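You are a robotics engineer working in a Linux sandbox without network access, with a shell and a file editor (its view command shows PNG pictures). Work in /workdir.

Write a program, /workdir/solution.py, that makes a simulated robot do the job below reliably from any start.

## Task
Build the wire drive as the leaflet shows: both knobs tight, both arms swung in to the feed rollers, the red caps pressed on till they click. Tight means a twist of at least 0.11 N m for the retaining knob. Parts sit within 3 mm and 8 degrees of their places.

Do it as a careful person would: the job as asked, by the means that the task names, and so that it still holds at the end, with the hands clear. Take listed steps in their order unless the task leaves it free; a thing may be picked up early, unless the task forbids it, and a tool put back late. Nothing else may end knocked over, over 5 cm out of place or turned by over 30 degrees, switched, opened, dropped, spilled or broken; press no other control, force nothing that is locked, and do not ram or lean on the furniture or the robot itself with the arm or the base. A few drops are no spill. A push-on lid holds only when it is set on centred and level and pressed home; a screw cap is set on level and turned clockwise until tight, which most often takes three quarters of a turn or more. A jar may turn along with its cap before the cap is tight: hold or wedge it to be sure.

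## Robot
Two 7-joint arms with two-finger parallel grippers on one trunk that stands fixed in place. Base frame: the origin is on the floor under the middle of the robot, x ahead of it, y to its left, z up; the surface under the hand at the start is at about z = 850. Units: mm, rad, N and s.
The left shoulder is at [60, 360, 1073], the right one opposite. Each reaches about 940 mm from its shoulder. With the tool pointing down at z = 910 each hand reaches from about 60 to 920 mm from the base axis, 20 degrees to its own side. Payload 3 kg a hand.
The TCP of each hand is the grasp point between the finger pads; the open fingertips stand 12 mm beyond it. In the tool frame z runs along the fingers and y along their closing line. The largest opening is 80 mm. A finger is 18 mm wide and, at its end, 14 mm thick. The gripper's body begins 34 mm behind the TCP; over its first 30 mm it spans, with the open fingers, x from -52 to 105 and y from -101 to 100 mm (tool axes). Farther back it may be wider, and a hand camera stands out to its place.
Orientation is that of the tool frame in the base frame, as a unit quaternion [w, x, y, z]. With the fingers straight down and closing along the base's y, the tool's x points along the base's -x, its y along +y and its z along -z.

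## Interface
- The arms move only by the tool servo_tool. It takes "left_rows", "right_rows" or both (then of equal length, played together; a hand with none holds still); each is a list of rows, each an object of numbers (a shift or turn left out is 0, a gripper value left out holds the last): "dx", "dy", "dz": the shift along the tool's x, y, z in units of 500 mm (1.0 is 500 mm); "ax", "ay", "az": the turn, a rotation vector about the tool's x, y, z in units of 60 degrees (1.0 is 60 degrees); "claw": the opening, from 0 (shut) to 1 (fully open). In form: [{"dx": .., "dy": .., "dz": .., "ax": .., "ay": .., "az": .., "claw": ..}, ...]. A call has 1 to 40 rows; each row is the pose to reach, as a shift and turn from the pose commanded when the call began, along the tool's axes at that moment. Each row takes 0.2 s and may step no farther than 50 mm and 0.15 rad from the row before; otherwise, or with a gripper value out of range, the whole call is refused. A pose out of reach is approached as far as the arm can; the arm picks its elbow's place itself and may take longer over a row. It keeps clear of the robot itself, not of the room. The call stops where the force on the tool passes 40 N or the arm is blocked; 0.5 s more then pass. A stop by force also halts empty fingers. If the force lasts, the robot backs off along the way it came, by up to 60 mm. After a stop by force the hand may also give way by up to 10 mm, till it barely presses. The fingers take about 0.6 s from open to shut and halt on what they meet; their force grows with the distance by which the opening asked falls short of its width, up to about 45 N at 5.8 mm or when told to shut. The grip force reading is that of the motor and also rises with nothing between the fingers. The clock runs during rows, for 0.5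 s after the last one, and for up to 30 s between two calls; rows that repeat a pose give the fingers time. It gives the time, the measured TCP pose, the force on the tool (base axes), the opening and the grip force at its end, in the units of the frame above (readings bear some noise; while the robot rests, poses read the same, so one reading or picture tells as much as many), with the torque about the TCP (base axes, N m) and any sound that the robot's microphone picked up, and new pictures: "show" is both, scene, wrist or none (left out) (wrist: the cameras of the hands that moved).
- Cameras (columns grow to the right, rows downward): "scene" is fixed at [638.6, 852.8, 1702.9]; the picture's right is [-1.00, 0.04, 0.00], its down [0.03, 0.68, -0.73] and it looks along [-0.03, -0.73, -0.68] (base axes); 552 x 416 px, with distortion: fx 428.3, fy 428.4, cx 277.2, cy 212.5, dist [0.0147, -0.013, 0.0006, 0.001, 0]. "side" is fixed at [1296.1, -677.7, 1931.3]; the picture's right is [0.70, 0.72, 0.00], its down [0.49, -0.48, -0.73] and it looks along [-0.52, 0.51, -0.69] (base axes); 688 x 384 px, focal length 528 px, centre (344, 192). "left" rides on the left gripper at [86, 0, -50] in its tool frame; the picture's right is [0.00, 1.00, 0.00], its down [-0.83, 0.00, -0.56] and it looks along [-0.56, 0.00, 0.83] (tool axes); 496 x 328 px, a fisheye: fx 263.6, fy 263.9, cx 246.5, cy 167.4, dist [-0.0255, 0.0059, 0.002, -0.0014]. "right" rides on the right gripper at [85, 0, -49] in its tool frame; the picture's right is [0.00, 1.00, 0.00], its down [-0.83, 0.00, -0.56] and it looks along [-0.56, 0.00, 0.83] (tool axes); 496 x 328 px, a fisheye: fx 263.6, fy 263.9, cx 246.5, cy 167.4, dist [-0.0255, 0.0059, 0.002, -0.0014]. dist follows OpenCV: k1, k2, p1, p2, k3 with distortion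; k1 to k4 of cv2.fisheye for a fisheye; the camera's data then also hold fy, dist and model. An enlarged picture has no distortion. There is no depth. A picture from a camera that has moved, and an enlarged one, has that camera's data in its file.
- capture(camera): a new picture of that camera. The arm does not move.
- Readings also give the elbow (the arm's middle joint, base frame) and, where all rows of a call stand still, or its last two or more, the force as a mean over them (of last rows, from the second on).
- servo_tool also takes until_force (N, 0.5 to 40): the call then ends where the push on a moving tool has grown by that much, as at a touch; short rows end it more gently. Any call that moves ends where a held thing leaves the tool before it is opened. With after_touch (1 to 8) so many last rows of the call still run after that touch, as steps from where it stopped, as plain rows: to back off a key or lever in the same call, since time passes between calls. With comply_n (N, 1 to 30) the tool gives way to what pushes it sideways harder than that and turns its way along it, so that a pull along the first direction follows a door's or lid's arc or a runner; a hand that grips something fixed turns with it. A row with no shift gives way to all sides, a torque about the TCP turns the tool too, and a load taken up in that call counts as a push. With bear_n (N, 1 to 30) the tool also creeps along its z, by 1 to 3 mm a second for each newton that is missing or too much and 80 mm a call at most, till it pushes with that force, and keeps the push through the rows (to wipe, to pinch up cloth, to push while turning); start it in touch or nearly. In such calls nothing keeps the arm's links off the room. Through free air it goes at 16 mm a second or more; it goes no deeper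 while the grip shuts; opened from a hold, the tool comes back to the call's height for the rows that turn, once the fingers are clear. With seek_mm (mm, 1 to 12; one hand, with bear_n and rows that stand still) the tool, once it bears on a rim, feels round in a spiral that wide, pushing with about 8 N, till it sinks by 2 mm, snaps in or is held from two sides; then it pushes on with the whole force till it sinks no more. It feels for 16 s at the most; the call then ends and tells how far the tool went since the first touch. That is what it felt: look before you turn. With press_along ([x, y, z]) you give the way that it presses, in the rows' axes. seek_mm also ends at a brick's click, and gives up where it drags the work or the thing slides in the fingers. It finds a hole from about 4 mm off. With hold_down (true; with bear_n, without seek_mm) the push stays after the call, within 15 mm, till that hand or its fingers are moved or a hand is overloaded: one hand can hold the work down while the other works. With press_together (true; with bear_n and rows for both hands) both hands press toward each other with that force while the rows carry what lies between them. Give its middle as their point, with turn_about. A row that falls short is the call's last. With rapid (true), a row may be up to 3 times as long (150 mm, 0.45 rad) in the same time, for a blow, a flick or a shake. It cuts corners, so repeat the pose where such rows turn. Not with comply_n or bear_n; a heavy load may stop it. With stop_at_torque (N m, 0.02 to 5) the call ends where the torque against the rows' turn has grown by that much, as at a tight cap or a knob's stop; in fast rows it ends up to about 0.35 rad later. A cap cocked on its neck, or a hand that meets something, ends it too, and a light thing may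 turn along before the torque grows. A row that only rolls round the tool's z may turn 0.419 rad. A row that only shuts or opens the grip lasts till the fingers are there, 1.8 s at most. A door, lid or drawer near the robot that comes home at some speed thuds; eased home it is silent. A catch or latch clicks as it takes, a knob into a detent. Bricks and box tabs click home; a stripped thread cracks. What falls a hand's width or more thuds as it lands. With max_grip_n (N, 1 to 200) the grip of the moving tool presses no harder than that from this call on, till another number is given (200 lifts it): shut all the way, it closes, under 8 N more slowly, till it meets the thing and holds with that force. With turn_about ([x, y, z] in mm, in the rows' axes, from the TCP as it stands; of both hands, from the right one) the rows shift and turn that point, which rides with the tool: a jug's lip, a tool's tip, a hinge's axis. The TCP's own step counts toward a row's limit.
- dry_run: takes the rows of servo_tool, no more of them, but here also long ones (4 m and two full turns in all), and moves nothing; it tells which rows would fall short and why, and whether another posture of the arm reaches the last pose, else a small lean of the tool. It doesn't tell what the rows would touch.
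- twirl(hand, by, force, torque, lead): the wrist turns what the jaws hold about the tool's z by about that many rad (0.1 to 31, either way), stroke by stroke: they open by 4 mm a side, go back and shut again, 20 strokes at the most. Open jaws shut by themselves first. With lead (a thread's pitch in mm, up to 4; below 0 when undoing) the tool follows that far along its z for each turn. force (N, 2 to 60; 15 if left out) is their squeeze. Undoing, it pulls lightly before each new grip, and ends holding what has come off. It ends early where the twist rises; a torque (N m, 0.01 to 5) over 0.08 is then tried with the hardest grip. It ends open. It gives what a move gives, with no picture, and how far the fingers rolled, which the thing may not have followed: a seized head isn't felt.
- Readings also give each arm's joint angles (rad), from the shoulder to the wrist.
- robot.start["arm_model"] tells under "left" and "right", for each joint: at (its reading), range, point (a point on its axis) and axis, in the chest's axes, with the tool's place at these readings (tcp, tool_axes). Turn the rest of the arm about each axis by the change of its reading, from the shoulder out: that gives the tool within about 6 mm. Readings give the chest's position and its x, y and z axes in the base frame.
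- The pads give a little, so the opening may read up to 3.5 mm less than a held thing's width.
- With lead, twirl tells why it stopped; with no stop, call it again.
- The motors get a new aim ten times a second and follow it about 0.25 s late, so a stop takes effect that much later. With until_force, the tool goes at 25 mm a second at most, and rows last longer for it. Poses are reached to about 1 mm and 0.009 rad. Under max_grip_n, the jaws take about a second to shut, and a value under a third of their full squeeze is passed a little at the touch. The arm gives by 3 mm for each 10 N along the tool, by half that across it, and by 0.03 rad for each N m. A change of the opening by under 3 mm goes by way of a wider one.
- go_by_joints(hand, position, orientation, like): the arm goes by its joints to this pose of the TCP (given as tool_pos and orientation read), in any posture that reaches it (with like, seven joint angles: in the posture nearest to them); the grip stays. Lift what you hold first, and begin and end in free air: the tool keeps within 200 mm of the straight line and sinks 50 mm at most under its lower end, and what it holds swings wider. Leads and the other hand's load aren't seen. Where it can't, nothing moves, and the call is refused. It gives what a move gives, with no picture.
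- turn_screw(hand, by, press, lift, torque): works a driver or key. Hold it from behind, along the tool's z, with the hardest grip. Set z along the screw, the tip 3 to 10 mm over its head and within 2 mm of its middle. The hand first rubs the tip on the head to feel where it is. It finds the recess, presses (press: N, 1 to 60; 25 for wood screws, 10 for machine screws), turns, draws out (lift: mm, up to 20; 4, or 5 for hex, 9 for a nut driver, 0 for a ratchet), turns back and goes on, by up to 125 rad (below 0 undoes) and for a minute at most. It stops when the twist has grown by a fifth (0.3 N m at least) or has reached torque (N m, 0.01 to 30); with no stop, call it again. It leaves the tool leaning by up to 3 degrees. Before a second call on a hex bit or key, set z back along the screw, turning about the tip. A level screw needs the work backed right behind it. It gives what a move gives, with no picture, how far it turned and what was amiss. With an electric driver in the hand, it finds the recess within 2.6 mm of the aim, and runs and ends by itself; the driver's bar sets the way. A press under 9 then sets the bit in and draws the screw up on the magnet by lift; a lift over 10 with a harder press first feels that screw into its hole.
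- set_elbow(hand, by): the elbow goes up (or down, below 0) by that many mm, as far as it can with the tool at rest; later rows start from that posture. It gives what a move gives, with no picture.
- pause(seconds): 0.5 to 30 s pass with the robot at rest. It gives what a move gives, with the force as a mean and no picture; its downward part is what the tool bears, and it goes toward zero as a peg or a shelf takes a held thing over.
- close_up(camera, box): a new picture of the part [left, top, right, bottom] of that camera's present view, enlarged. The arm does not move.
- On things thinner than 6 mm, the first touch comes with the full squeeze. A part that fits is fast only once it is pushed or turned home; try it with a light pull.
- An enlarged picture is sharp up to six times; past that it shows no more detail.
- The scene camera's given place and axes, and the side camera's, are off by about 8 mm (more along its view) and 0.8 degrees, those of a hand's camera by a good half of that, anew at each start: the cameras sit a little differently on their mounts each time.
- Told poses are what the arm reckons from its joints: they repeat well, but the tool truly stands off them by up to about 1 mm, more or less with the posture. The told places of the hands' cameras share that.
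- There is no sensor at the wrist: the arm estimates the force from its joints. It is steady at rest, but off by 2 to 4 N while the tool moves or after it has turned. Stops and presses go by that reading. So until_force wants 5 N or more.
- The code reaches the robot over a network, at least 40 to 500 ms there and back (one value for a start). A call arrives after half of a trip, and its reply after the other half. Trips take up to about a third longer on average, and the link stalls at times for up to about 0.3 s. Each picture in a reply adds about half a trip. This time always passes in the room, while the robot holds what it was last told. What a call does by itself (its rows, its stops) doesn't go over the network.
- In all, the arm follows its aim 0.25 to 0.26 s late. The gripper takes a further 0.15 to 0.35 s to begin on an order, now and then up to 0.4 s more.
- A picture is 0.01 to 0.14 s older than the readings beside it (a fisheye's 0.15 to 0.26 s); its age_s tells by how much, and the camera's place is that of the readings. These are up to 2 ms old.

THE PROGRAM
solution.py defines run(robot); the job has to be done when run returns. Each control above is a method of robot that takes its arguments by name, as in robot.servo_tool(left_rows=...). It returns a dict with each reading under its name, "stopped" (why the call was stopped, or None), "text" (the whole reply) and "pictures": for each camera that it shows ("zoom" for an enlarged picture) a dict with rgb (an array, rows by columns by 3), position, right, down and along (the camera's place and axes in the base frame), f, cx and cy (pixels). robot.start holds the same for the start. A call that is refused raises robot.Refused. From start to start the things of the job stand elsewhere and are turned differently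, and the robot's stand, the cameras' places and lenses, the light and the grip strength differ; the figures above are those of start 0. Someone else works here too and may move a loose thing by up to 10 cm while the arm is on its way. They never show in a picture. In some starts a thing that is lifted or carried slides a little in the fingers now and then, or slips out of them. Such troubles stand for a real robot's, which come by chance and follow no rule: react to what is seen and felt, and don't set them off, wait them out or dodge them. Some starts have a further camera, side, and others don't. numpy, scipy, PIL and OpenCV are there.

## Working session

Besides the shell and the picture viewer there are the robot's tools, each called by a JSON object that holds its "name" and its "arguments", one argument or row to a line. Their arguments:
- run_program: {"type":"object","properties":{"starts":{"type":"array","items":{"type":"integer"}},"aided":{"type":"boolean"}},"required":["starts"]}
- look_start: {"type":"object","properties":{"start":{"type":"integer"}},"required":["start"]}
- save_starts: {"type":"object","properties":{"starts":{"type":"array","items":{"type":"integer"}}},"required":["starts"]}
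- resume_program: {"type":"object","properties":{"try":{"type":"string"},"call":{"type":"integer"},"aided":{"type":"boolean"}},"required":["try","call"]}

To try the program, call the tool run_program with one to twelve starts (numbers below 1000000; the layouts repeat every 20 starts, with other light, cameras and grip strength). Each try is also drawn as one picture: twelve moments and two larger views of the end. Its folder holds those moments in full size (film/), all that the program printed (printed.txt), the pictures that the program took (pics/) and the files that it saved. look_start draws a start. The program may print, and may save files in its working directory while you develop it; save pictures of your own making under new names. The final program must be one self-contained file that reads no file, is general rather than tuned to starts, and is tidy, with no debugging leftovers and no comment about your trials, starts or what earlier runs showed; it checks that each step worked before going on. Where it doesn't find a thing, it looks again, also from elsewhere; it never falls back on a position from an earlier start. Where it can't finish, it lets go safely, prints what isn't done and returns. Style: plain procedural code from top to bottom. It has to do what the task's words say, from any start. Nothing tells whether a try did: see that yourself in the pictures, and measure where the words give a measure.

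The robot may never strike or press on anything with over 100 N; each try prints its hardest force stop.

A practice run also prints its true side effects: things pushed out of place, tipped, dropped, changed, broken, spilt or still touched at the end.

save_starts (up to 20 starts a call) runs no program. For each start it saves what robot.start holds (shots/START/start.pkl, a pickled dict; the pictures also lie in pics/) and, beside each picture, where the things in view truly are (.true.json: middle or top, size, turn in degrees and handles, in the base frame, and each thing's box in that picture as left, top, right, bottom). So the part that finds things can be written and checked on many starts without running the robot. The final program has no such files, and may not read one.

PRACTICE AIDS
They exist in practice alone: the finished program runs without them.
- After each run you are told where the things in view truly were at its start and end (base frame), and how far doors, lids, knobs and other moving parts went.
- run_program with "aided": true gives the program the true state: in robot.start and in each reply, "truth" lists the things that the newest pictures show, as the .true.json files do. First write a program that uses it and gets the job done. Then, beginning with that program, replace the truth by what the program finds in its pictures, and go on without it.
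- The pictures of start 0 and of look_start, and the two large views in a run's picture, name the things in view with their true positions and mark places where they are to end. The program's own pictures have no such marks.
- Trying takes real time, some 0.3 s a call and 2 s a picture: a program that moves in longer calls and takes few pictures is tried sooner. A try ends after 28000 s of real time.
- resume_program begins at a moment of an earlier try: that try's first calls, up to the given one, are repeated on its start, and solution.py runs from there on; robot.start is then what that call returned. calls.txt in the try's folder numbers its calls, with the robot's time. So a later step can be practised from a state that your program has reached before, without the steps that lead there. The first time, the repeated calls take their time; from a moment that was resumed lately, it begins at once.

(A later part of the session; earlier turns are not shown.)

```bash
cd /workdir && cat src/70_plan.py src/75_handle.py
```

```text
# ---------------------------------------------------------------- planning grips
# A grip G is the tool's pose in the part's frame; its inverse P is the part's pose in the tool's frame.

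ROOM = 1.2
SWUNG_OUT = 12.0
LEANED = np.array([frame(axes=ry(tilt) @ DOWN) for tilt in range(-60, 70, 3)])
LOWEST_FINGER = (LEANED[:, 2, :3] @ FINGER.T).min(1)
LOWEST_BODY = (LEANED[:, 2, :3] @ BODY.T).min(1) - 4


def bite(hold, G):
    """How much (mm) of a hold's patch lies well under the pads; G is in the hold's frame."""
    x, _, z = apply(inv(G), hold['patch']).T
    return np.clip(np.min([9 - np.abs(x), z + 6, TIP - z], axis=0) / 3, 0, 1).mean() * hold['height']


def overhang(kind, G):
    """How far beside the closing line a part's middle lies in a grip; its weight turns it about that line."""
    return abs(apply(inv(G), SHAPES[kind]['middle'])[0])


def upright_grips(part):
    """Grips along the part's axis, in which it can go straight on its pins, as (cost, grip, width)."""
    shape = SHAPES[part['kind']]
    for hold, higher in itertools.product(shape['holds'], (0, 2.5, 5, 7.5)):
        G = frame([0, 0, shape['tips'] + TIP + higher], DOWN)
        if bite(hold, G) > 4 and hold['width'] < 30 + 20 * is_round(part['kind']):
            for spun in (hold['T'] @ turned(G, rz(spin)) for spin in hold['spins']):
                lever = overhang(part['kind'], spun)
                if lever < 17:
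                    yield higher + 3 * (hold is not shape['holds'][0]) + 0.4 * lever, spun, hold['width']


def drop_costs(kind, P):
    """For each lean of the tool, how far from upright a part is once let go, and how far the hand is above its foot."""
    poses = LEANED @ P
    tilt = np.degrees(np.arccos(np.clip(poses[:, 2, 2], -1, 1)))
    askew = np.abs(wrap(tilt, 90))
    foot = lowest(SHAPES[kind]['solids'], poses)
    tube_down = (kind == 'inlet guide') & (poses[:, 2, 0] < -0.5)
    possible = (askew < 23) & ~tube_down & (LOWEST_FINGER - foot > ROOM)
    return np.where(possible, 100 * np.round(tilt / 90) + askew, np.inf), LOWEST_BODY - foot


def relay_cost(part, G):
    """What it costs to take a part with a grip and lay it down anew: less the nearer to upright it will lie."""
    level = (part['T'] @ G)[2]
    floor = min(lowest(SHAPES[part['kind']]['solids'], part['T']), table_level() + 1)
    if min((FINGER @ level[:3]).min(), (BODY @ level[:3]).min() - 4) + level[3] < floor + ROOM:
        return np.inf
    cost, spare = drop_costs(part['kind'], inv(G))
    return cost[spare > ROOM].min(initial=np.inf) + 0.5 * max(overhang(part['kind'], G) - 10, 0)


def leaned_grips(part):
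    """Grips on a part's holds at any lean of the tool, as (cost, grip, width)."""
    T = part['T']
    for hold in SHAPES[part['kind']]['holds']:
        for spin in hold['spins']:
            base = hold['T'] @ frame(axes=rz(spin + heading(T[2, :3]) * (len(hold['spins']) > 2)))
            up = (T @ base)[2, :3]
            for tilt in range(-48, 64, 6) if abs(up[1]) < 0.3 else ():
                aim = frame([0, 0, hold['aim']], ry(heading([up[2], up[0]]) + tilt) @ DOWN)
                for aside, back in itertools.product((-6, -3, 0, 3, 6), (0, 2, 4, 6, 8, 10, 13, 16, 18)):
                    G = aim @ frame([aside, 0, -back])
                    held = bite(hold, G)
                    if held > 4.5:
                        cost = 1.5 * max(12 - held, 0) + 0.3 * abs(aside) + 0.05 * abs(tilt)
                        yield relay_cost(part, base @ G) + cost, base @ G, hold['width']


def rough_grips(part):
    """Grips across a part from any side, with the pads on whatever stands out most."""
    points = SHAPES[part['kind']]['edges'][:, :3]
    for yaw, tilt in itertools.product(range(0, 360, 10), range(-45, 46, 15)):
        aim = inv(part['T']) @ frame(middle_of(part), rz(yaw) @ ry(tilt) @ DOWN)
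        for aside, back in itertools.product((-6, -3, 0, 3, 6), (-3, 0, 3, 6, 9)):
            G = aim @ frame([aside, 0, -back])
            x, y, z = apply(inv(G), points).T
            firm, close = (np.abs(x) < 7) & (z > -4) & (z < TIP - 2), (np.abs(x) < 14) & (z < TIP + 5)
            if firm.any() and np.ptp(y[close]) - 1 < np.ptp(y[firm]) < 60:
                ends = np.c_[x, y, z][firm][[y[firm].argmin(), y[firm].argmax()]]
                G = G @ frame([0, ends[:, 1].mean(), 0])
                yield relay_cost(part, G) + 0.5 * abs(aside) + 0.3 * back + 0.1 * abs(tilt), G, np.ptp(y[firm])


def reachable(hand, *poses):
    """Whether the arm can take these poses, the first of which must not have failed it before."""
    misses = [inv(poses[0]) @ T for who, T in world['failed'] if who == hand]
    if any(norm(miss[:3, 3]) < 15 and norm(rotvec(miss[:3, :3])) < 0.4 for miss in misses):
        return False
    return all(can_take(hand, T) for T in poses)


def strain(hand, T):
    """How far the wrist is turned from the middle of its range at a pose."""
    return abs(wrap(heading(-T[:3, 0]) - bearing(hand, T[:3, 3]) + 45))


def way_in(part, G, width, solids):
    """The widest opening with which the fingers get round a part, and the room that they have; else None."""
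    goal, own = part['T'] @ G, moved(SHAPES[part['kind']]['solids'], inv(G))
    if room_for(goal, width, solids) > ROOM and distance(own, finger_points(width + 1.5)).min() > 0:
        for opening in width + 14, width + 9, width + 6:
            if room_for(goal, opening, solids) > ROOM and all(
                    room_for(frame([0, 0, -back]), opening, own) > 1.7 for back in (0, 8, 16)):
                room = min(room_for(backed(goal, back), opening, solids) for back in (4, 12, 24, 40))
                if room > ROOM:
                    return opening, room


def way_on(hand, site, P, width):
    """The pose (in the housing's frame) in which a held part goes on its pins with room for the hand, or None."""
    kind, H = site['kind'], world['housing']
    solids = near(obstacles(), seat_of(site)[:3, 3], 150)
    spins = range(0, 360, 10 if is_round(kind) else SHAPES[kind]['period'])
    if kind == 'arm':
        spins = [SWUNG_OUT * np.sign(site['seat'][1, 3])]
    options = []
    for spin in spins:
        seat = site['seat'] @ frame(axes=rz(spin))
        goal = H @ seat @ inv(P)
        ends = [goal] + [H @ site['seat'] @ inv(P)] * (kind == 'arm')
        room = min(room_for(shifted(T, [0, 0, 1.5]), opening, solids) for T in ends for opening in (width, width + 7))
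        if room > 1.5:
            options.append((min(room, 3.5) - 0.004 * strain(hand, goal), seat, ends))
    for _, seat, ends in sorted(options, key=lambda option: -option[0]):
        if reachable(hand, *ends, shifted(ends[0], [0, 0, 70])):
            return seat


def plan_direct(part, site):
    """The hand, grip, width and opening with which a part can go straight to its site, or None."""
    solids = near(obstacles(part), middle_of(part), 220)
    options, checked = [], {}
    for cost, G, width in upright_grips(part) if part['T'][2, 2] > 0.6 else ():
        way = way_in(part, G, width, solids)
        if way:
            options.append((cost - 0.4 * (way[0] - width) - 1.5 * min(way[1], 5), G, width, way[0]))
    for hand in hands_for(middle_of(part), seat_of(site)[:3, 3]):
        for _, G, width, opening in sorted(options, key=lambda o: o[0] + 0.01 * strain(hand, part['T'] @ o[1])):
            alike = (hand, width, G[2, 3], is_round(part['kind']) or heading(G[:3, 0]))
            if checked.get(alike, True) and reachable(hand, part['T'] @ G, backed(part['T'] @ G, 40)):
                checked[alike] = way_on(hand, site, inv(G), width) is not None
                if checked[alike]:
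                    return hand, G, width, opening


def plan_regrip(part, site, grips):
    """The same for the best of these grips, in which the part can at least be laid down anew."""
    hands = hands_for(middle_of(part), seat_of(site)[:3, 3])
    solids = near(obstacles(part), middle_of(part), 220)
    options = []
    for cost, G, width in sorted(grips, key=lambda grip: grip[0]):
        if cost >= min([option[0] for option in options] + [np.inf]):
            break
        way = way_in(part, G, width, solids)
        for hand in hands if way else ():
            if reachable(hand, part['T'] @ G, backed(part['T'] @ G, 40)):
                cramped = 0.4 * (width + 14 - way[0]) + 1.5 * max(4 - way[1], 0)
                options.append((cost + cramped + 4 * hands.index(hand), hand, G, width, way[0]))
                break
    return min(options, key=lambda option: option[0])[1:] if options else None


def plan_pick(part, site):
    return (plan_direct(part, site) or plan_regrip(part, site, leaned_grips(part))
            or plan_regrip(part, site, rough_grips(part)))


def free_spots(hand, site):
    """Places on the boards, else on the table, where a part can be put down and taken up again; the best first."""
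    spots = []
    others = moved(HOUSING['solids'], world['housing'])
    others += [solid for part in world['loose'] for solid in solids_of(part)]
    for x, y in itertools.product(range(-170, 130, 20), range(-440, 441, 20)):
        spot = apply(world['bench'], [x, y, -PLATE_HEIGHT])
        inside = max([(BOARD_SIZE[:2] / 2 - np.abs(apply(inv(T), spot)[:2])).min() for T in world['boards']] + [-99])
        spot[2] += BOARD_SIZE[2] * (inside > 0)
        free = distance(others, spot[None])[0]
        stretch = min(max(norm(p[:2] - shoulder(who)[:2]) for p in (spot, seat_of(site)[:3, 3])) for who in SIDE)
        if abs(inside + 10) > 35 and free > 45 and norm(spot[:2] - shoulder(hand)[:2]) < 780:
            spots.append((min(free, 110) + min(abs(inside), 45) - 60 * (inside < 0) - max(stretch - 660, 0)
                          - 0.06 * norm(spot - tool(hand)[:3, 3]), spot))
    return [spot for _, spot in sorted(spots, key=lambda spot: -spot[0])]


def drop_poses(hand, site, P, width):
    """Poses of the tool at which a held part can be let go, first those that leave it nearest to upright."""
    shape, solids, spots = SHAPES[site['kind']], obstacles(), free_spots(hand, site)
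    cost, spare = drop_costs(site['kind'], P)
    cost = cost + np.where(spare > ROOM, 0, np.where(spare > -12, 8, np.inf))
    for some in spots[:24], spots[24:200:4]:
        for i, spot in itertools.product(np.argsort(cost)[:np.isfinite(cost).sum()], some):
            close = near(solids, spot, 230)
            for turn in 0, -30, 30, -60, 60, -90, 90, -120, 120, -150, 150, 180:
                goal = turned(LEANED[i], rz(bearing(hand, spot) - 45 + turn))
                foot = np.r_[apply(goal @ P, shape['middle'])[:2], lowest(shape['solids'], goal @ P)]
                goal = shifted(goal, spot - foot)
                if (all(room_for(backed(goal, back), width + 10, close) > ROOM + back / 10 for back in (0, 20, 40))
                        and distance(close, apply(shifted(goal @ P, [0, 0, 8]), shape['edges'][::9, :3])).min() > 7
                        and reachable(hand, goal, backed(goal, 45))):
                    yield goal


def leads_on(site, T):
    """Whether a part that is let go at a pose, upright or nearly, can go straight to its site however it settles."""
    T = turned(T, swing(T[:3, 2], [0, 0, 1]))
    return all(plan_direct(dict(kind=site['kind'], T=turned(T, rz(by))), site) for by in (-15, 15))


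def plan_drop(hand, site, P, width):
    """The tool's pose at which to let go of a held part."""
    goals = list(itertools.islice(drop_poses(hand, site, P, width), 14))
    if not goals:
        world['failed'].clear()
        raise Trouble(f'there is no place to put the {site["kind"]} down')
    return next((goal for goal in goals if (goal @ P)[2, 2] > 0.8 and leads_on(site, goal @ P)), goals[0])


# ---------------------------------------------------------------- picking up and putting down

def picture_of(hand, kind, T, margin):
    span = apply(T, SHAPES[kind]['edges'][:, :3])
    middle = (span.min(0) + span.max(0)) / 2
    return zoom(hand, middle, np.linalg.norm(span - middle, axis=1).max() + margin)


def is_held():
    held = world['held']
    return held is not None and abs(gap(held['hand']) - held['width'] + 1) < 3.2


def check_held():
    if not is_held():
        raise Trouble(f'the {world["held"]["kind"]} is not in the fingers')


def measure_held():
    """Brings the held part's pose in the fingers up to date from a picture; tells whether it was made out."""
    check_held()
    held = world['held']
    shape, here = SHAPES[held['kind']], tool(held['hand'])
    pic = picture_of(held['hand'], held['kind'], here @ held['P'], 6)
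    axes = np.kron(np.eye(2), here[:3, :3])
    loose = axes @ np.diag([0.1, 1, 0.1, 3000, 100, 20]) @ axes.T
    stiff = axes @ np.diag([0.1, 1, 0.1, 1e6, 1e6, 20]) @ axes.T
    searches = [((-3, -1.5, 0, 1.5, 3), (0, -6, 6), (0,)), (range(-10, 11, 2), range(-24, 25, 8), (0,)),
                ((-3, 0, 3), range(-32, 33, 8), range(-32, 33, 8))]
    fits = []
    for shifts, pitches, yaws in searches:
        turns = [turned(held['P'], ry(pitch) @ rz(yaw), [0, 0, 6]) for pitch in pitches for yaw in yaws]
        starts = [here @ shifted(P, [x, 0, z]) for P in turns for x in shifts for z in shifts]
        fits.append(best_of(shape, starts, pic, loose, 5))
        if fits[-1][1] > 0.42:
            break
    T, share = max(fits, key=lambda found: found[1])
    if share > 0.36:
        axis = (here @ held['P'])[:3, 2]
        if angle(T[:3, 2], axis) < 3:
            T = turned(T, swing(T[:3, 2], axis), apply(T, shape['middle']))
            T = fit(shape, T, [pic], [0.8, 0.6, 0.45, 0.35], (T, stiff))
        held['P'] = inv(here) @ T
    return share > 0.36


def take_hold(part, site, plan):
    """Grips a part as planned, after a last look from just above it."""
    kind, shape = part['kind'], SHAPES[part['kind']]
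    if plan is None:
        world['failed'].clear()
        raise Trouble(f'there is no way to grip the {kind}')
    hand, G, width, opening = plan
    world['failed'].append((hand, part['T'] @ G))
    park(OTHER[hand])
    travel(hand, backed(part['T'] @ G, 40), opening)
    pic = picture_of(hand, kind, part['T'], 8)
    starts = [shifted(part['T'], [x, y, 0]) for x in (-2, 0, 2) for y in (-2, 0, 2)]
    T, share = best_of(shape, starts, pic, np.diag([0.05, 0.05, 1e4, 1e8, 1e8, 100]), 3)
    if share < 0.27:
        raise Trouble(f'the {kind} is no longer where it was')
    if is_round(kind):
        G = inv(T) @ shifted(part['T'], T[:3, 3] - part['T'][:3, 3]) @ G
    goal = T @ G
    settle(hand, backed(goal, 24), 80)
    if feel(hand, goal, 7, speed=25) and (inv(tool(hand)) @ goal)[2, 3] > 2:
        raise Trouble(f'the fingers met something on their way to the {kind}')
    forget(part)
    world['held'] = dict(hand=hand, site=site, kind=kind, width=width, P=inv(G))
    grip(hand, 0)
    if 8 < gap(hand) < width - 3.5:  # it has turned as the fingers shut
        world['held']['width'] = gap(hand) + 1
    check_held()


def pick(part, site, plan):
    take_hold(part, site, plan)
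    hand = world['held']['hand']
    make_for(hand, shifted(tool(hand), [0, 0, 45]), 70)
    measure_held()
    world['failed'].pop()


def let_go(wider):
    """Opens the fingers by that much and draws them back."""
    held, world['held'] = world['held'], None
    grip(held['hand'], held['width'] + wider, 4)
    make_for(held['hand'], backed(tool(held['hand']), 40), 70)


def put_down():
    """Lays the held part on a free spot, turned as far toward upright as the hand can."""
    held = world['held']
    hand, solids = held['hand'], SHAPES[held['kind']]['solids']
    goal = plan_drop(hand, held['site'], held['P'], held['width'])
    floor = lowest(solids, goal @ held['P'])
    world['failed'].append((hand, goal))
    travel(hand, shifted(goal, [0, 0, 35]))
    leeway = 7 if measure_held() else 22
    goal = shifted(goal, [0, 0, floor - lowest(solids, goal @ held['P'])])
    if feel(hand, goal, 6, speed=20) and tool(hand)[2, 3] > goal[2, 3] + leeway:
        raise Trouble(f'the hand met something as it put the {held["kind"]} down')
    check_held()
    world['failed'].pop()
    world['loose'].append(dict(kind=held['kind'], T=tool(hand) @ held['P'], merit=2 * SURE, handled=True))
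    let_go(10)


def make_room(part):
    """Moves the nearest neighbour that can be gripped away from a part; tells whether there was one."""
    for other in sorted(world['loose'], key=lambda other: norm(middle_of(other) - middle_of(part))):
        site = next(site for site in SITES if site['kind'] == other['kind'])
        if other is not part and norm(middle_of(other) - middle_of(part)) < 110 and 'handled' not in other:
            other = inspect(other, site)
            plan = other and plan_pick(other, site)
            if plan:
                pick(other, site, plan)
                put_down()
                return True
    return False
```

```bash
cd /workdir && cat src/80_install.py src/90_run.py; cat runs/031_start148/printed.txt | tail -30
```

```text
# ---------------------------------------------------------------- putting parts on

KNOB_TORQUE = 0.18
THREAD_PITCH = 1.25


def fitted_solids():
    return [solid for part in world['fitted'] for solid in solids_of(part)]


def measure_site(hand, site):
    """Brings the housing's pose up to date from a wide and a close picture of a site, taken past the held part."""
    H, held = world['housing'], world['held']
    top = seat_of(site)[:3, 3] + [0, 0, site['rise']]
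    in_hand = moved(SHAPES[held['kind']]['solids'], tool(hand) @ held['P'])
    wide = zoom(hand, top, 75)
    wide['screens'] += in_hand + fitted_solids()
    weight = np.diag([0.3, 0.3, 1e4, 1e8, 1e8, 1e5])
    for shifts in (0,), (-3, 0, 3), (-9, -6, -3, 0, 3, 6, 9):
        starts = [shifted(H, [x, y, 0]) for x in shifts for y in shifts]
        fits = [fit(HOUSING, start, [wide], [2.5, 2, 1.5, 1, 0.7, 0.7], (start, weight)) for start in starts]
        T = max(fits, key=lambda T: merit(HOUSING, T, [wide], 0.8))
        if rate(HOUSING, T, [wide], 0.8)[0] > 0.4:
            break
    if rate(HOUSING, T, [wide], 0.8)[0] < 0.25:
        raise Trouble('the housing is not where it was')
    move_housing(T)
    close = zoom(hand, seat_of(site)[:3, 3] + [0, 0, site['rise'] - 7], 27)
    beside = [part for part in world['fitted'] if norm(part['T'][:2, 3] - top[:2]) > 12]
    close['screens'] += in_hand + [solid for part in beside for solid in solids_of(part)]
    starts = [shifted(T, [x, y, 0]) for x in (-1.2, 0, 1.2) for y in (-1.2, 0, 1.2)]
    T, share = best_of(site['marks'], starts, close, np.diag([0.3, 0.3, 1e4, 1e8, 1e8, 1e8]), 5)
    if share > 0.25:
        move_housing(T)


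def put_on(site):
    """Brings the held part to the top of its pin; gives False if it does not lie right in the fingers for that."""
    held, kind = world['held'], site['kind']
    hand = held['hand']
    for arrived in False, True:
        askew, aside = angle(held['P'][:3, 2], [0, 0, -1]), abs(held['P'][0, 3])
        straight = askew < 3 and aside < 2.5 if kind == 'knob' else askew < 10
        seat = way_on(hand, site, held['P'], held['width']) if straight else None
        if seat is None:
            return False
        (go if arrived else travel)(hand, shifted(world['housing'] @ seat @ inv(held['P']), [0, 0, site['rise'] + 30]))
        if not measure_held():
            return False
    measure_site(hand, site)
    world['placed'][site['name']], bot['heard'] = seat, ''
    goal = world['housing'] @ seat @ inv(held['P'])
    settle(hand, shifted(goal, [0, 0, site['rise'] + 3]))
    if kind == 'knob' and not feel(hand, shifted(goal, [0, 0, site['rise'] - 7]), 6, speed=12):
        raise Trouble('the knob did not meet its stud')
    check_held()
    return True


def on_pin(hand, site):
    """Pictures a part that should be on its pin, at any height; gives its pose, or None."""
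    kind, rise = site['kind'], site['rise']
    T = world['housing'] @ world['placed'][site['name']]
    pic = picture_of(hand, kind, shifted(T, [0, 0, rise / 2]), rise / 2 + 5)
    pic['screens'] += fitted_solids() + [solid for solid in moved(HOUSING['solids'], world['housing']) if solid[0]]
    fits = []
    searches = [(range(10) if kind == 'knob' else (0, 1.5), (0,)),
                (np.arange(0, rise + 1, 1.5), range(-30, 31, 6) if kind == 'arm' else (0,))]
    for heights, turns in searches:
        starts = [shifted(T, [x, y, z]) @ frame(axes=rz(turn)) for z in heights for turn in turns
                  for x, y in ((0, 0), (1.5, 0), (-1.5, 0), (0, 1.5), (0, -1.5))]
        fits.append(best_of(SHAPES[kind], starts, pic, np.diag([0.3, 0.3, 0.02, 1e5, 1e5, 20]), 6))
        if fits[-1][1] > 0.42:
            break
    found, share = max(fits, key=lambda found: found[1])
    return found if share > 0.3 and (kind == 'arm' or colour_share(kind, found, [pic]) > 0.3) else None


def look_at_site(site):
    """The part on a site's pin, seen from where a hand is or else from other sides; None if it is not there."""
    point = seat_of(site)[:3, 3] + [0, 0, 10]
    hand = min(SIDE, key=lambda hand: norm(tool(hand)[:3, 3] - point))
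    for turn in [None] * (norm(tool(hand)[:3, 3] - point) < 100) + [-45, -135, 45]:
        if turn is not None:
            hand = hands_for(point)[0]
            aim_at(hand, point, 170, turn, 12)
        T = on_pin(hand, site)
        if T is not None:
            return dict(kind=site['kind'], T=T, merit=np.inf)


def height_of(T, site):
    return T[2, 3] - seat_of(site)[2, 3]


def is_home(part, site):
    kind, turn = site['kind'], wrap(heading(part['T'][:3, 0]) - heading(seat_of(site)[:3, 0]))
    in_line = is_round(kind) or abs(wrap(turn, SHAPES[kind]['period'])) < 4
    swung_in = kind != 'arm' or turn * np.sign(site['seat'][1, 3]) < 1
    secured = kind not in ('knob', 'cap') or site['pin'] in world['fast']
    return height_of(part['T'], site) < 2 and in_line and swung_in and secured


def push_down(hand, site):
    """Lowers the held part to its seat, feeling for the bore if it meets the rim."""
    held = world['held']
    for push in 7, 12, 0, 12, 0, 14:
        if push:
            feel(hand, shifted(tool(hand), [0, 0, -height_of(tool(hand) @ held['P'], site) - 0.7 * push]), push)
        else:
            play(hand, [tool(hand)] * 2, bear_n=10, seek_mm=3)
        check_held()
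        if height_of(tool(hand) @ held['P'], site) > 2 and push:
            measure_held()
        if height_of(tool(hand) @ held['P'], site) < 2:
            return
    raise Trouble(f'the {site["name"]} does not go on')


def swing_in(hand, site):
    """Turns the held arm about its post until its roller meets the feed roller."""
    now = tool(hand) @ world['held']['P']
    home = heading(seat_of(site)[:3, 0]) - 1.2 * np.sign(site['seat'][1, 3])
    goal = turned(shifted(tool(hand), [0, 0, 0.4]), rz(wrap(home - heading(now[:3, 0]))), now[:3, 3])
    play(hand, path(hand, goal, 20) + [goal])
    world['placed'][site['name']] = site['seat']


def press_home(hand, site):
    """Presses the held cap until it clicks."""
    for push in 0, 10, 16, 24, 32:
        if push:
            feel(hand, shifted(tool(hand), [0, 0, -2 - 0.65 * push]), push, speed=12)
        if 'snap' in bot['heard'] or 'click' in bot['heard']:
            return world['fast'].add(site['pin'])
    raise Trouble('the cap does not click')


def tighten(hand, site):
    """Turns the held knob down its stud until it has resisted twice in a row."""
    above, world['held'], stops = world['held']['P'][2, 3], None, 0
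    for by in 10, 14, 14, 8, 8, 8, 8:
        reply = call('twirl', hand=hand, by=by, force=25, torque=KNOB_TORQUE, lead=THREAD_PITCH)
        stops = stops + 1 if 'twist' in str(reply['stopped']) else 0
        knob = on_pin(hand, site)
        if knob is None or height_of(knob, site) > site['rise'] - 0.6:
            break
        if stops > 1 and height_of(knob, site) < 2:
            world['fast'].add(site['pin'])
            return go(hand, backed(tool(hand), 40), 70)
        settle(hand, frame(knob[:3, 3] + [0, 0, above], tool(hand)[:3, :3]))
    raise Trouble(f'the {site["name"]} is not down tight yet')


def work_home(site):
    """Takes the part that is held on its pin the rest of the way, and lets go."""
    hand = world['held']['hand']
    if site['kind'] == 'knob':
        return tighten(hand, site)
    push_down(hand, site)
    if site['kind'] == 'arm':
        swing_in(hand, site)
    if site['kind'] == 'cap':
        press_home(hand, site)
    let_go(6)


# ---------------------------------------------------------------- the job

def recover(site):
    """After trouble: lays down what is still held, draws the hand back and looks at what lies there now."""
    hand = min(SIDE, key=lambda hand: tool(hand)[2, 3])
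    point, held = tool(hand)[:3, 3], world['held']
    if is_held():
        world['placed'].pop(site['name'], None)
        make_for(held['hand'], shifted(tool(held['hand']), [0, 0, 45]), 50)
        measure_held()
        put_down()
    else:
        world['held'] = None
        if held:
            grip(held['hand'], max(held['width'], gap(held['hand'])) + 6, 4)
        make_for(hand, backed(tool(hand), 40), 60)
    T, H = find_housing(), world['housing']
    if norm(T[:2, 3] - H[:2, 3]) > 4 or angle(T[:3, 0], H[:3, 0]) > 1.5:
        move_housing(frame([*T[:2, 3], H[2, 3]], T[:3, :3]))
    if site['name'] not in world['placed']:
        look_around(point)
        if missing(site['kind']):
            survey([site['kind']])


def advance(site):
    """Looks how a site stands and does the next thing for it; tells whether its part is home."""
    part = look_at_site(site) if site['name'] in world['placed'] else None
    if is_home(part, site) if part else site['pin'] in world['fast']:
        world['fitted'].append(dict(kind=site['kind'], T=seat_of(site), merit=np.inf))
        world['loose'] = [other for other in world['loose'] if not clash(world['fitted'][-1], other)]
        return True
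    if part and height_of(part['T'], site) < site['rise'] - 0.6:
        take_hold(part, site, plan_pick(part, site))
        work_home(site)
        return False
    if world['placed'].pop(site['name'], None) is not None and not part:
        look_around(seat_of(site)[:3, 3])
    part = part or find_part(site)
    plan = plan_pick(part, site)
    if plan or not make_room(part):
        pick(part, site, plan)
        if put_on(site):
            work_home(site)
        else:
            put_down()
    return False


def fit_part(site):
    """Works at a site, as often as it takes, until its part is seen to be home."""
    shaken = False
    for _ in range(20):
        try:
            if shaken:
                recover(site)
                shaken = False
            if advance(site):
                return
        except FAULTS as trouble:
            print(f'{site["name"]}: {trouble}')
            shaken = world['held'] is not None or not shaken
    raise Trouble(f'the {site["name"]} could not be fitted')


def run(robot):
    connect(robot)
    start_afresh()
    try:
        get_bearings()
        survey(list(COUNT))
        for site in SITES:
            fit_part(site)
        del world['fitted'][-4:]
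        for site in SITES[-4:]:  # the arms may have swung out as the caps went on
            fit_part(site)
        print('The wire drive is built.')
    except FAULTS as trouble:
        print(f'Stopped: {trouble}. Not done:', ', '.join(site['name'] for site in SITES[len(world['fitted']):]))
    with contextlib.suppress(Trouble):
        if world['held']:
            hand = world['held']['hand']
            feel(hand, shifted(tool(hand), [0, 0, table_level() - tool(hand)[2, 3]]), 6)
            let_go(8)
    for hand in SIDE:
        with contextlib.suppress(Trouble):
            park(hand)
pinion: the pinion is no longer where it was
first cap: the right camera cannot get to [688. 483.]
The wire drive is built.
```

```bash
cd /workdir && cat src/65_find.py; cat runs/031_start163/printed.txt | tail
```

```text
# ---------------------------------------------------------------- finding the boards and the parts

DOUBTFUL, SURE = 18.0, 42.0
FLAT = np.diag([0, 0, 1e3, 1e8, 1e8, 0])
COUNT = {'arm': 2, 'inlet guide': 1, 'middle guide': 1, 'pinion': 1, 'gear': 2, 'roller': 2, 'knob': 2, 'cap': 2}


def is_round(kind):
    return SHAPES[kind]['period'] < 90


def tinted(rgb, colour):
    r, g, b = np.moveaxis(rgb.astype(np.float32), -1, 0)
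    if colour == 'red':
        return (r > 1.08 * np.maximum(g, b) + 10) & (r - g > 1.7 * (g - b))
    if colour == 'green':
        return (g > 1.06 * r + 6) & (g > 1.04 * b + 6)
    if colour == 'blue':
        return (b > 1.15 * r + 8) & (b > 1.03 * g + 2) | (b > 240) & (b > r + 15) & (b > g - 5)
    if colour == 'brass':
        return (b < 0.92 * g - 4) & (r > 0.95 * g) & (r < 1.6 * g)
    return np.ptp([r, g, b], axis=0) < 0.18 * g + 10


def colour_share(kind, T, pics):
    """How much of the part's main body has its colour in the pictures."""
    shape = SHAPES[kind]
    _, into, half = shape['solids'][0]
    grid = np.array(list(itertools.product((-0.55, 0, 0.55), repeat=3)))
    points = apply(T @ inv(into), grid * half + [0, 0, 0.4 * half[2]])
    return np.mean([tinted(sample(pic['rgb'], project(pic, points)[0][None]), shape['colour']).mean() for pic in pics])


def ground():
    """What loose parts can lie on."""
    table = box([-900, -1500, -99], [900, 1500, 0], shifted(world['housing'], [0, 0, -PLATE_HEIGHT]))
    boards = [solid for T in world['boards'] for solid in moved(BOARD['solids'], T)]
    return [table] + boards + moved(HOUSING['solids'], world['housing'])


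def at_rest(kind, T, solids, slack):
    """Whether a part could lie so: it sinks into nothing, and what it touches lies round its middle."""
    points = apply(T, SHAPES[kind]['edges'][::2, :3])
    gaps = distance(solids, points)
    feet = (points[gaps < slack] - apply(T, SHAPES[kind]['middle'])) @ np.array([rz(a)[0] for a in range(0, 360, 45)]).T
    return gaps.min() > -slack and len(feet) > 0 and feet.max(0).min() > -slack


def leanings(steepest, step):
    """Turns that lean a thing every way, about step degrees apart, in three bands of steepness."""
    return [[rot(a * rz(b)[:, 0]) for a in band for b in np.linspace(0, 360, round(360 * np.sin(a) / step), False)]
            for band in np.array_split(np.radians(np.arange(step, steepest, step)), 3)]


def resting_poses(kind, spot, half, fine):
    """Groups of poses in which a part may lie with its middle near a spot: flat on each level, and leaning."""
    shape, table = SHAPES[kind], table_level()
    reach = np.abs(shape['edges'][:, :3] - shape['middle']).max() + half
    levels, outward = [table], []
    for T, size, level in [(T, BOARD_SIZE[:2] / 2, T[2, 3] + BOARD_SIZE[2]) for T in world['boards']] + [
            (world['housing'], PLATE_SIZE / 2, table + PLATE_HEIGHT)]:
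        place = apply(inv(T), spot)[:2]
        beyond = np.abs(place) - size
        if beyond.max() < half:
            levels = [level] + levels * bool(beyond.max() > -half)
        if beyond.max() < reach and T is not world['housing']:
            ways = [T[:3, i] * np.sign(place[i]) for i in (0, 1) if beyond[i] > -reach + 10]
            outward += ways + ([unit(ways[0] + ways[1])] if len(ways) == 2 else [])
    if fine:
        bands = leanings(58, 7) if is_round(kind) else leanings(40, 13)
    else:
        askew, steep = ((-30, 0, 30), (14, 23, 32, 41, 50)) if is_round(kind) else ((0,), (14, 28))
        leans = [rot(np.radians(a) * rz(b + 90) @ way) for a in steep for b in askew for way in outward]
        bands = [leans] if leans else []
    spins = [rz(shape['period'] * k / 3) for k in range(3 if fine and is_toothed(shape) else 1)]
    groups = [(lie['axes'], level) for level in levels for lie in shape['rests']]
    groups += [([lean @ axes for lean in band for axes in lie['axes']], table if outward else levels[0])
               for band in bands for lie in shape['rests'] if lie['leans']]
    for turns, level in groups:
        poses = np.tile(np.eye(4), (len(turns) * len(spins), 1, 1))
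        poses[:, :3, :3] = [axes @ spin for axes in turns for spin in spins]
        poses[:, :2, 3] = -(poses[:, :2, :3] @ shape['middle'])
        poses[:, 2, 3] = level - spot[2] - lowest(shape['solids'], poses)
        yield poses


def guesses(view, kind, spot, half, fine=False):
    """Rough poses of a part near a spot that its edges and colour in a view speak for, as (merit, pose)."""
    shape, found = SHAPES[kind], []
    u, v = project(view, spot)[0].astype(int)
    n = int((half + (45 if kind == 'arm' else 10)) * view['f'] / (view['cam'][2, 3] - spot[2]))
    if tinted(view['rgb'][max(v - n, 0):v + n:4, max(u - n, 0):u + n:4], shape['colour']).sum() > 20:
        solids = near(ground(), spot, half + 90)
        pattern = shape['edges' if fine and is_toothed(shape) else 'pattern']
        count = (1 if fine else 2) + (2 if kind == 'arm' else 0)
        for poses in resting_poses(kind, spot, half, fine):
            found += [(score, T) for score, T in scan(view, dict(shape, pattern=pattern), poses, spot, half, count)
                      if score > 5 and colour_share(kind, T, [view]) > 0.3 and (fine or at_rest(kind, T, solids, 6))]
    return found


def showing(pics, point, count):
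    """The pictures that have a point nearest their middle."""
    off = [np.abs(2 * project(pic, point)[0] / pic['rgb'].shape[1::-1] - 1).max() for pic in pics]
    return [pics[i] for i in np.argsort(off)[:count] if off[i] < max(0.9, min(off) + 0.01)]


def sunk_in(part, other):
    shape = SHAPES[part['kind']]
    points = apply(part['T'], np.vstack([shape['edges'][::5, :3] * 0.9, shape['middle']]))
    return distance(solids_of(other), points).min() < -2


def clash(a, b):
    """Whether two parts take up the same room."""
    return norm(middle_of(a) - middle_of(b)) < 100 and (sunk_in(a, b) or sunk_in(b, a))


def judge(shape, T, pics, reach):
    """A pose's merit and the share of its edges found, where each picture may be a little off by itself."""
    rates = []
    for pic in pics:
        along = pic['cam'][:3, 2]
        weight = np.diag([0.3] * 3 + [1e6] * 3)
        weight[:3, :3] += 10 * np.outer(along, along)
        eased = fit(shape, T, [pic], [2.5, 1.8, 1.2, 0.8, reach], (T, weight))
        rates.append(rate(shape, eased, [pic], reach))
    share, length = np.array(rates).T
    return float(np.mean((share - 0.2) * length)), float(share.mean())


def discount_known(pic):
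    """The picture, with the rims of the boards and of the plate set aside, and all that the housing hides."""
    known = np.zeros(pic['rgb'].shape[:2], np.uint8)
    rims = [(T, BOARD_SIZE[:2] / 2, z) for T in world['boards'] for z in (15.5, 0)]
    for T, (x, y), z in rims + [(world['housing'], PLATE_SIZE / 2, -0.5)]:
        corners = apply(T, [[-x, -y, z], [x, -y, z], [x, y, z], [-x, y, z]])
        for a, b in zip(corners, np.roll(corners, 1, 0)):
            pixels, depth = project(pic, np.linspace(a, b, 30))
            if depth.max() > 100 and (z != 0 or np.cross(b - a, pic['cam'][:3, 3] - a)[2] > 0):
                width = 2.6 * pic['f'] / norm(pic['point'] - pic['cam'][:3, 3])
                cv2.polylines(known, [pixels[depth > 100].round().astype(np.int32)], False, 1, round(width))
    housing = moved(HOUSING['solids'], shifted(world['housing'], [0, 0, -1.5]))
    return dict(pic, known=known, screens=pic['screens'] + housing)


def examine(kind, pics, spot, half):
    """The likeliest part of that kind within half (mm) of a spot in pictures, or None."""
    shape, fits = SHAPES[kind], []
    pics = [discount_known(pic) for pic in pics]
    solids = near(ground(), spot, half + 90)
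    for other in world['loose'] + world['fitted']:
        if half + 8 < norm(middle_of(other)[:2] - spot[:2]) < 150:
            solids += solids_of(other)

    def as_part(T):
        score, share = judge(shape, T, pics, 0.5)
        doubt = (1 if at_rest(kind, T, solids, 5) else 0.5) * (1 if colour_share(kind, T, pics) > 0.3 else 0.4)
        doubt *= distance(ground(), apply(T, [shape['middle']]))[0] > -6
        return dict(kind=kind, T=T, merit=min(score, score * doubt), share=share)

    for pic in pics:
        view = from_above(pic, spot, half + 65, 1.2) if kind == 'arm' else from_above(pic, spot, half + 42, 0.9)
        for _, start in sorted(guesses(view, kind, spot, half, True), key=lambda guess: -guess[0])[:10]:
            reach = 1.5 if is_round(kind) else 3.5
            fits.append(as_part(refine(shape, start, [pic], np.diag([0, 0, 3, 300, 300, 0]), reach, 0.5)))
    if fits:
        best = max(fits, key=lambda part: part['merit'])['T']
        starts = [best] + [best @ turned(np.eye(4), flip, shape['middle']) for flip in shape['flips']]
        fits = [as_part(refine(shape, start, pics, np.diag([0, 0, 2, 100, 100, 0]), 1.5, 0.6)) for start in starts]
    fits = [part for part in fits if part['share'] > 0.3 and part['merit'] > DOUBTFUL]
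    return max(fits, key=lambda part: part['merit'], default=None)


def note(part):
    """Adds a part to the loose ones, unless a surer one takes up its place; drops those whose place it takes."""
    rivals = [other for other in world['loose'] + world['fitted'] if clash(part, other)]
    if all(other['merit'] < part['merit'] for other in rivals):
        for other in rivals:
            forget(other)
        world['loose'].append(part)


def forget(part):
    world['loose'] = [other for other in world['loose'] if other is not part]


def sure_parts():
    return [part for part in world['loose'] + world['fitted'] if part['merit'] > SURE]


def missing(kind):
    return sum(part['kind'] == kind for part in sure_parts()) < COUNT[kind]


def detect(pics, kinds):
    """Notes the parts of these kinds that pictures of the table show."""
    hints = {kind: [] for kind in kinds}
    for pic in pics:
        middle, n = pic['point'], round(pic['radius'] / 45)
        view = from_above(discount_known(pic), middle, 1.15 * pic['radius'], 1.2)
        for x, y, kind in itertools.product(np.arange(n) - (n - 1) / 2, np.arange(n) - (n - 1) / 2, kinds):
            for score, T in guesses(view, kind, middle + [60 * x, 60 * y, 0], 33):
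                hints[kind].append((score, apply(T, SHAPES[kind]['middle'])))
    for kind, _ in itertools.product(kinds, range(10)):
        taken = [solid for part in sure_parts() for solid in solids_of(part)]
        left = [hint for hint in hints[kind] if distance(taken, hint[1][None])[0] > 5]
        if left and missing(kind):
            place = max(left, key=lambda hint: hint[0])[1]
            hints[kind] = [hint for hint in left if norm(hint[1][:2] - place[:2]) > 12]
            for pic in showing(pics, place, 2):
                part = examine(kind, [pic], place, 12)
                if part:
                    note(part)
                    if part['merit'] > SURE:
                        break


def settled(part, pics):
    """The part let down on what it lies on, and squared with that where it lies flat."""
    shape, T = SHAPES[part['kind']], part['T']
    if shape['two_faced'] and T[2, 2] < 0:
        T = T @ turned(np.eye(4), rx(180), shape['middle'])
    up = T[2, :3]
    sides = [unit(up * [1, 1, 0])] if is_round(part['kind']) else [*np.eye(3)[:2], *-np.eye(3)[:2]]
    flat = max([[0, 0, 1], [0, 0, -1]] + sides, key=lambda face: up @ face)
    if angle(up, flat) < 6:
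        T = turned(T, swing(T[:3, :3] @ flat, [0, 0, 1]), apply(T, shape['middle']))
    foot = lowest(shape['solids'], T)
    drop = min((table_level() + height - foot for height in (0, BOARD_SIZE[2], PLATE_HEIGHT)), key=abs)
    T = shifted(T, [0, 0, drop * (abs(drop) < 4)])
    return dict(part, T=fit(shape, T, pics, [1.2, 0.9, 0.6], (T, np.diag([0, 0, 1e4, 1e8, 1e8, 0]))))


# ---------------------------------------------------------------- searching the table

def hands_for(*points):
    """Both hands, first the one with the shorter reach to these points."""
    return sorted(SIDE, key=lambda hand: max(norm(point[:2] - shoulder(hand)[:2]) for point in points))


def look_by(hands, *view):
    """A picture from the first of these hands that can take it."""
    try:
        return look(hands[0], *view)
    except Trouble:
        return look(hands[1], *view)


def find_board(point):
    """The pose of a parts board near a point."""
    poses = np.array([frame(axes=rz(yaw)) for yaw in range(-90, 90, 2)])
    for turn in 0, -90, 45:
        pic = look_by(hands_for(point), point, 230, 380, turn)
        fits = [fit(BOARD, T, [pic], [6, 4, 3, 2, 1.5], (T, FLAT))
                for _, T in scan(from_above(pic, point, 300, 3), BOARD, poses, point - [0, 0, BOARD_SIZE[2]], 130, 3)]
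        T = max(fits, key=lambda T: merit(BOARD, T, [pic], 1.5))
        if merit(BOARD, T, [pic], 1.5) > 150:
            return T
    raise Trouble('no board is there')


def survey(kinds, attempt=0):
    """Pictures the whole working area, each attempt from other places, and notes the boards and parts in it."""
    level = BOARD_SIZE[2] - PLATE_HEIGHT
    xs, ys = ((-125, 55), (410, 250, 85)) if attempt % 2 == 0 else ((-215, -45, 125), (490, 330, 170, 20))
    boards, pics = [], []
    for side in -1, 1:
        with contextlib.suppress(Trouble):
            boards.append(find_board(apply(world['bench'], [0, 305 * side, level])))
        for i, y in enumerate(ys[::-side]):
            for x in xs[::(-1) ** i]:
                point = apply(world['bench'], [x, y * side, level])
                with contextlib.suppress(Trouble):
                    pics.append(look_by(hands_for(point), point, 130, 300, -60 * (attempt // 2), 18))
    if len(boards) >= len(world['boards']):
        world['boards'] = [fit(BOARD, T, showing(pics, T[:3, 3], 6), [3, 2, 1.5, 1], (T, FLAT)) for T in boards]
    detect(pics, kinds)


def look_around(point):
    """Finds out anew what lies near a point."""
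    for part in world['loose']:
        if norm(middle_of(part)[:2] - point[:2]) < 150:
            part['merit'] = min(part['merit'], DOUBTFUL)
    point = np.r_[point[:2], table_level() + BOARD_SIZE[2]]
    detect([look_by(hands_for(point), point, 160, 300, 0, 18)], list(COUNT))


def inspect(part, site):
    """The part as it lies now, from two close pictures; None if it is not there."""
    kind, point = part['kind'], middle_of(part)
    hands = hands_for(point, seat_of(site)[:3, 3])
    forget(part)
    pics = [look_by(hands, point, 70 if kind == 'arm' else 50, 190, turn, 12) for turn in (0, -90)]
    found = examine(kind, pics, point, 20)
    if found is None or found['share'] < 0.34 or found['merit'] < 30:
        return None
    if any(clash(found, other) for other in world['fitted']):
        return None
    found = dict(settled(found, pics), merit=max(found['merit'], 2 * SURE))
    world['loose'] = [other for other in world['loose'] if not clash(found, other)] + [found]
    return found


def find_part(site):
    """A loose part for a site, freshly measured."""
    kind, place = site['kind'], apply(world['housing'], site['seat'][:3, 3] * [1, 3, 1])
    for attempt in range(5):
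        if attempt:
            survey([kind], attempt - 1)
        for _ in range(8):
            known = [part for part in world['loose'] if part['kind'] == kind]
            if not known:
                break
            part = max(known, key=lambda p: (min(p['merit'], SURE), 'handled' in p, -norm(middle_of(p) - place)))
            found = inspect(part, site)
            if found:
                return found
            if part['merit'] > SURE:
                look_around(middle_of(part))
    raise Trouble(f'no {kind} is to be found')
inlet guide: the fingers met something on their way to the inlet guide
inlet guide: the fingers met something on their way to the inlet guide
The wire drive is built.
```

```bash
cd /workdir && grep -n -i -B25 -A25 "cannot get" runs/031_start148/trace.txt | cut -c1-220 | head -120
```

```text
143-[ 512  1104s] == first arm
144-[ 517  1116s]    inspect: [654.5 345.2 866. ] tilt 0 yaw 61 share 0.46 moved 0.3  #139..140
145-[ 517  1116s]    plan_pick: left lean 0 yaw -29 width 22 open 31 inhand tilt 0 
146-[ 525  1129s]    take_hold: gap 21.4 share 0.55 P [ 0.   0.  24.5] axis [ 0.  0. -1.]  #141
147-[ 527  1131s]    measure_held: share 0.57 P [ 0.25 -0.13 24.73] axis [ 0.  0. -1.]  #142
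148-[ 530  1139s]    measure_held: share 0.56 P [ 0.51 -0.31 24.52] axis [ 0.  0. -1.]  #143
149-[ 532  1141s]    measure_held: share 0.55 P [ 0.52 -0.31 24.5 ] axis [ 0.  0. -1.]  #144
150-[ 534  1141s]    measure_site: share 0.58 seat [703.07 149.86] [704.32 148.61] [704.2  148.74]  #145..146
151-[ 538  1148s]       play 7 -> [703.  149.3 927.3] aim z 919.5 F [-0.4 -0.2 -1.3] part [703.75 149.25 902.81] | force as was asked; the commanded pose now lies on the row's
152-[ 539  1148s]    measure_held: share 0.57 P [ 0.31 -0.24 24.58] axis [ 0.01  0.   -1.  ]  #147
153-[ 540  1150s]       play 12 -> [703.3 149.1 924.3] aim z 916.1 F [-0.4  1.1  0.1] part [703.88 149.03 899.72] | force as was asked; the commanded pose now lies on the row's
154-[ 544  1156s]    on_pin: share 0.55 at [703.78 148.87] height -0.55 yaw -118.4  #148
155-[ 544  1156s] == second arm
156-[ 551  1173s]    inspect: [ 786.6 -215.9  865.9] tilt 0 yaw 167 share 0.50 moved 1.9  #149..150
157-[ 551  1173s]    plan_pick: right lean 0 yaw 77 width 22 open 31 inhand tilt 0 
158-[ 559  1189s]    take_hold: gap 21.4 share 0.66 P [ 0.   0.  24.5] axis [ 0.  0. -1.]  #151
159-[ 561  1191s]    measure_held: share 0.63 P [ 0.04  0.06 23.82] axis [-0. -0. -1.]  #152
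160-[ 565  1198s]    measure_held: share 0.59 P [ 0.2   0.01 23.79] axis [-0.  0. -1.]  #153
161-[ 567  1199s]    measure_held: share 0.60 P [ 0.18  0.   23.8 ] axis [-0.  0. -1.]  #154
162-[ 569  1199s]    measure_site: share 0.78 seat [704.31 -15.26] [703.6  -14.96] [703.87 -14.8 ]  #155..156
163-[ 573  1207s]       play 7 -> [704.6 -15.1 924.3] aim z 918.9 F [0.8 0.7 1.9] part [704.4 -15.  900.5] | force as was asked; the commanded pose now lies on the row's
164-[ 577  1213s]    on_pin: share 0.57 at [704.03 -14.88] height 0.24 yaw 117.2  #157
165-[ 577  1213s] == first cap
166-[ 584  1228s]       UNWIND left [-1.03  0.66  1.1   1.76 -0.85  1.24 -1.02] [688. 472. 986.] -> [688. 472. 979.]
167-[ 587  1234s]       UNWIND left [-2.48  1.07  2.42  2.24 -0.64  1.79  0.09] [ 350.  560. 1221.] -> [ 350.  560. 1220.]
168:[ 590  1242s]    inspect TROUBLE: the right camera cannot get to [688. 483.] pics 158..158
169-[ 594  1249s]    find_housing: [661.8  65.8 897.9] tilt 0 yaw -0  #159
170-[ 600  1256s]    look_around: cap [-113 -362  -26] t1 m47; pinion [-84 163 -45] t0 m18  #160
171-[ 665  1304s]    survey: 2 boards; cap [-113 -362  -26] t1 m47; pinion [-84 163 -45] t0 m18; cap [ 26 416 -41] t2 m60 cpu 4s #161..174
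172-[ 665  1304s]    recover:  cpu 6s #159..174
173-[ 672  1316s]    inspect: [688.2 482.9 850. ] tilt 0 yaw -10 share 0.81 moved 1.2  #175..176
174-[ 672  1316s]    plan_pick: left lean 0 yaw -70 width 20 open 34 inhand tilt 0 
175-[ 681  1328s]    take_hold: gap 19.1 share 0.84 P [ 0.  0. 15.] axis [ 0. -0. -1.]  #177
176-[ 683  1330s]    measure_held: share 0.69 P [-1.37 -0.16 15.23] axis [ 0.  0. -1.]  #178
177-[ 687  1337s]    measure_held: share 0.64 P [-1.23 -0.19 15.16] axis [ 0.  0. -1.]  #179
178-[ 689  1338s]    measure_held: share 0.67 P [-1.2  -0.18 15.13] axis [ 0.  0. -1.]  #180
179-[ 691  1338s]    measure_site: share 0.68 seat [703.85 149.2 ] [703.9  149.66] [704.35 148.72]  #181..182
180-[ 695  1345s]       play 7 -> [704.2 149.1 938.1] aim z 933.2 F [1.2 0.6 1.6] part [704.85 148.16 922.96] | force as was asked; the commanded pose now lies on the row's
181-[ 696  1347s]       HEARD ['heard: snap']
182-[ 696  1347s]       play 10 -> [704.2 148.9 936.9] aim z 929.6 F [-0.3 -1.2 -1.3] part [704.95 147.95 921.77] | force as was asked; the commanded pose now lies on the row's
183-[ 699  1351s]    on_pin: share 0.72 at [704.07 148.72] height -0.77 yaw 10.8  #183
184-[ 699  1351s] == second cap
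185-[ 705  1363s]    inspect: [ 548.5 -294.7  865.9] tilt 0 yaw -0 share 0.59 moved 0.3  #184..185
186-[ 705  1363s]    plan_pick: right lean 0 yaw -40 width 20 open 34 inhand tilt 0 
187-[ 713  1376s]    take_hold: gap 18.7 share 0.81 P [-0. -0. 15.] axis [-0.  0. -1.]  #186
188-[ 715  1378s]    measure_held: share 0.76 P [-1.2   0.09 14.93] axis [ 0.  0. -1.]  #187
189-[ 719  1384s]    measure_held: share 0.72 P [-1.29  0.07 15.04] axis [ 0.  0. -1.]  #188
190-[ 721  1386s]    measure_held: share 0.73 P [-1.39  0.05 15.14] axis [ 0.  0. -1.]  #189
191-[ 723  1386s]    measure_site: share 0.68 seat [703.51 -15.28] [703.38 -14.83] [703.62 -15.29]  #190..191
192-[ 725  1391s]       play 7 -> [703.3 -15.2 938.6] aim z 933.2 F [ 0.4 -0.8  1.7] part [704.72 -15.62 923.47] | force as was asked; the commanded pose now lies on the row's
193-[ 726  1392s]       HEARD ['heard: snap']
```

```bash
cd /workdir && grep -n -i -B14 -A6 "met something" runs/031_start163/trace.txt | cut -c1-220 | head -120
```

```text
1-[   3     6s]    find_housing: [608.2  20.8 902.7] tilt 0 yaw 0  #0
2-[  23    51s]       play 5 -> [564.6  91.7 912.1] aim z 904.3 F [0.2 0.1 1.3] part  | force as was asked; the commanded pose now lies on the row's
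3-[  24    54s]    calibrate: left [611.54  16.61 899.69] yaw -0.05 cpu 6s #1..8
4-[  47   118s]       play 5 -> [564.6 -59.6 911.7] aim z 903.7 F [ 0.4 -1.1  0.3] part  | force as was asked; the commanded pose now lies on the row's
5-[  48   120s]    calibrate: right [611.82  16.01 899.27] yaw 0.30 cpu 5s #9..16
6-[ 113   196s]    survey: 2 boards; arm [ -2 430 -27] t15 m209; arm [  96 -281  -23] t1 m195; inlet guide [-109  138  -35] t1 m85; middle guide [-121 -158  -35] t0 m71; pinion [ 88 334 -30] t1 m148; gear [ -5 177 -44] t
7-[ 113   196s] == inlet guide
8-[ 119   239s]    inspect: [502.8 153.4 849.3] tilt 0 yaw 56 share 0.68 moved 0.4  #31..32
9-[ 119   239s]    plan_pick: left lean 0 yaw 56 width 26 open 40 inhand tilt 0 
10-[ 126   258s]       play 7 -> [503.5 154.3 882.8] aim z 880.3 F [-1.6  1.6  0.3] part  | force as was asked; the commanded pose now lies on the row's
11:[ 126   258s]    take_hold TROUBLE: the fingers met something on their way to the inlet guide pics 33..33
12-[ 130   267s]    find_housing: [611.8  16.9 897.1] tilt 0 yaw -0  #34
13-[ 135   270s]    look_around: arm [ -2 430 -27] t15 m209; arm [  96 -281  -23] t1 m195; middle guide [-121 -158  -35] t0 m71; pinion [ 88 334 -30] t1 m148; gear [100 226 -28] t0 m156; roller [ -62 -322  -28] t1 m132; 
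14-[ 135   270s]    recover:  cpu 6s #34..35
15-[ 139   285s]    inspect: [502.7 153.4 849.3] tilt 0 yaw 56 share 0.66 moved 5.0  #36..37
16-[ 139   285s]    plan_pick: right lean 0 yaw -124 width 26 open 40 inhand tilt 0 
17-[ 148   311s]       play 7 -> [503.4 153.1 883. ] aim z 880.3 F [-0.7  1.5  0.2] part  | force as was asked; the commanded pose now lies on the row's
18:[ 148   311s]    take_hold TROUBLE: the fingers met something on their way to the inlet guide pics 38..38
19-[ 154   328s]    find_housing: [611.4  16.1 897.3] tilt 0 yaw -0  #39
20-[ 155   332s]       UNWIND left [-0.83  0.06  1.29  1.95 -0.05  1.49  0.04] [ 507.  152. 1091.] -> [ 508.  153. 1091.]
21-[ 162   339s]    look_around: arm [ -2 430 -27] t15 m209; arm [  96 -281  -23] t1 m195; middle guide [-121 -158  -35] t0 m71; pinion [ 88 334 -30] t1 m148; gear [100 226 -28] t0 m156; roller [ -62 -322  -28] t1 m132; 
22-[ 162   339s]    recover:  cpu 6s #39..40
23-[ 165   354s]       UNWIND left [-1.17  0.28  1.72  2.33 -0.6   0.97 -1.07] [498. 140. 985.] -> [498. 141. 986.]
24-[ 169   363s]    inspect: [502.8 153.7 849.3] tilt 0 yaw 56 share 0.68 moved 2.0  #41..42
```

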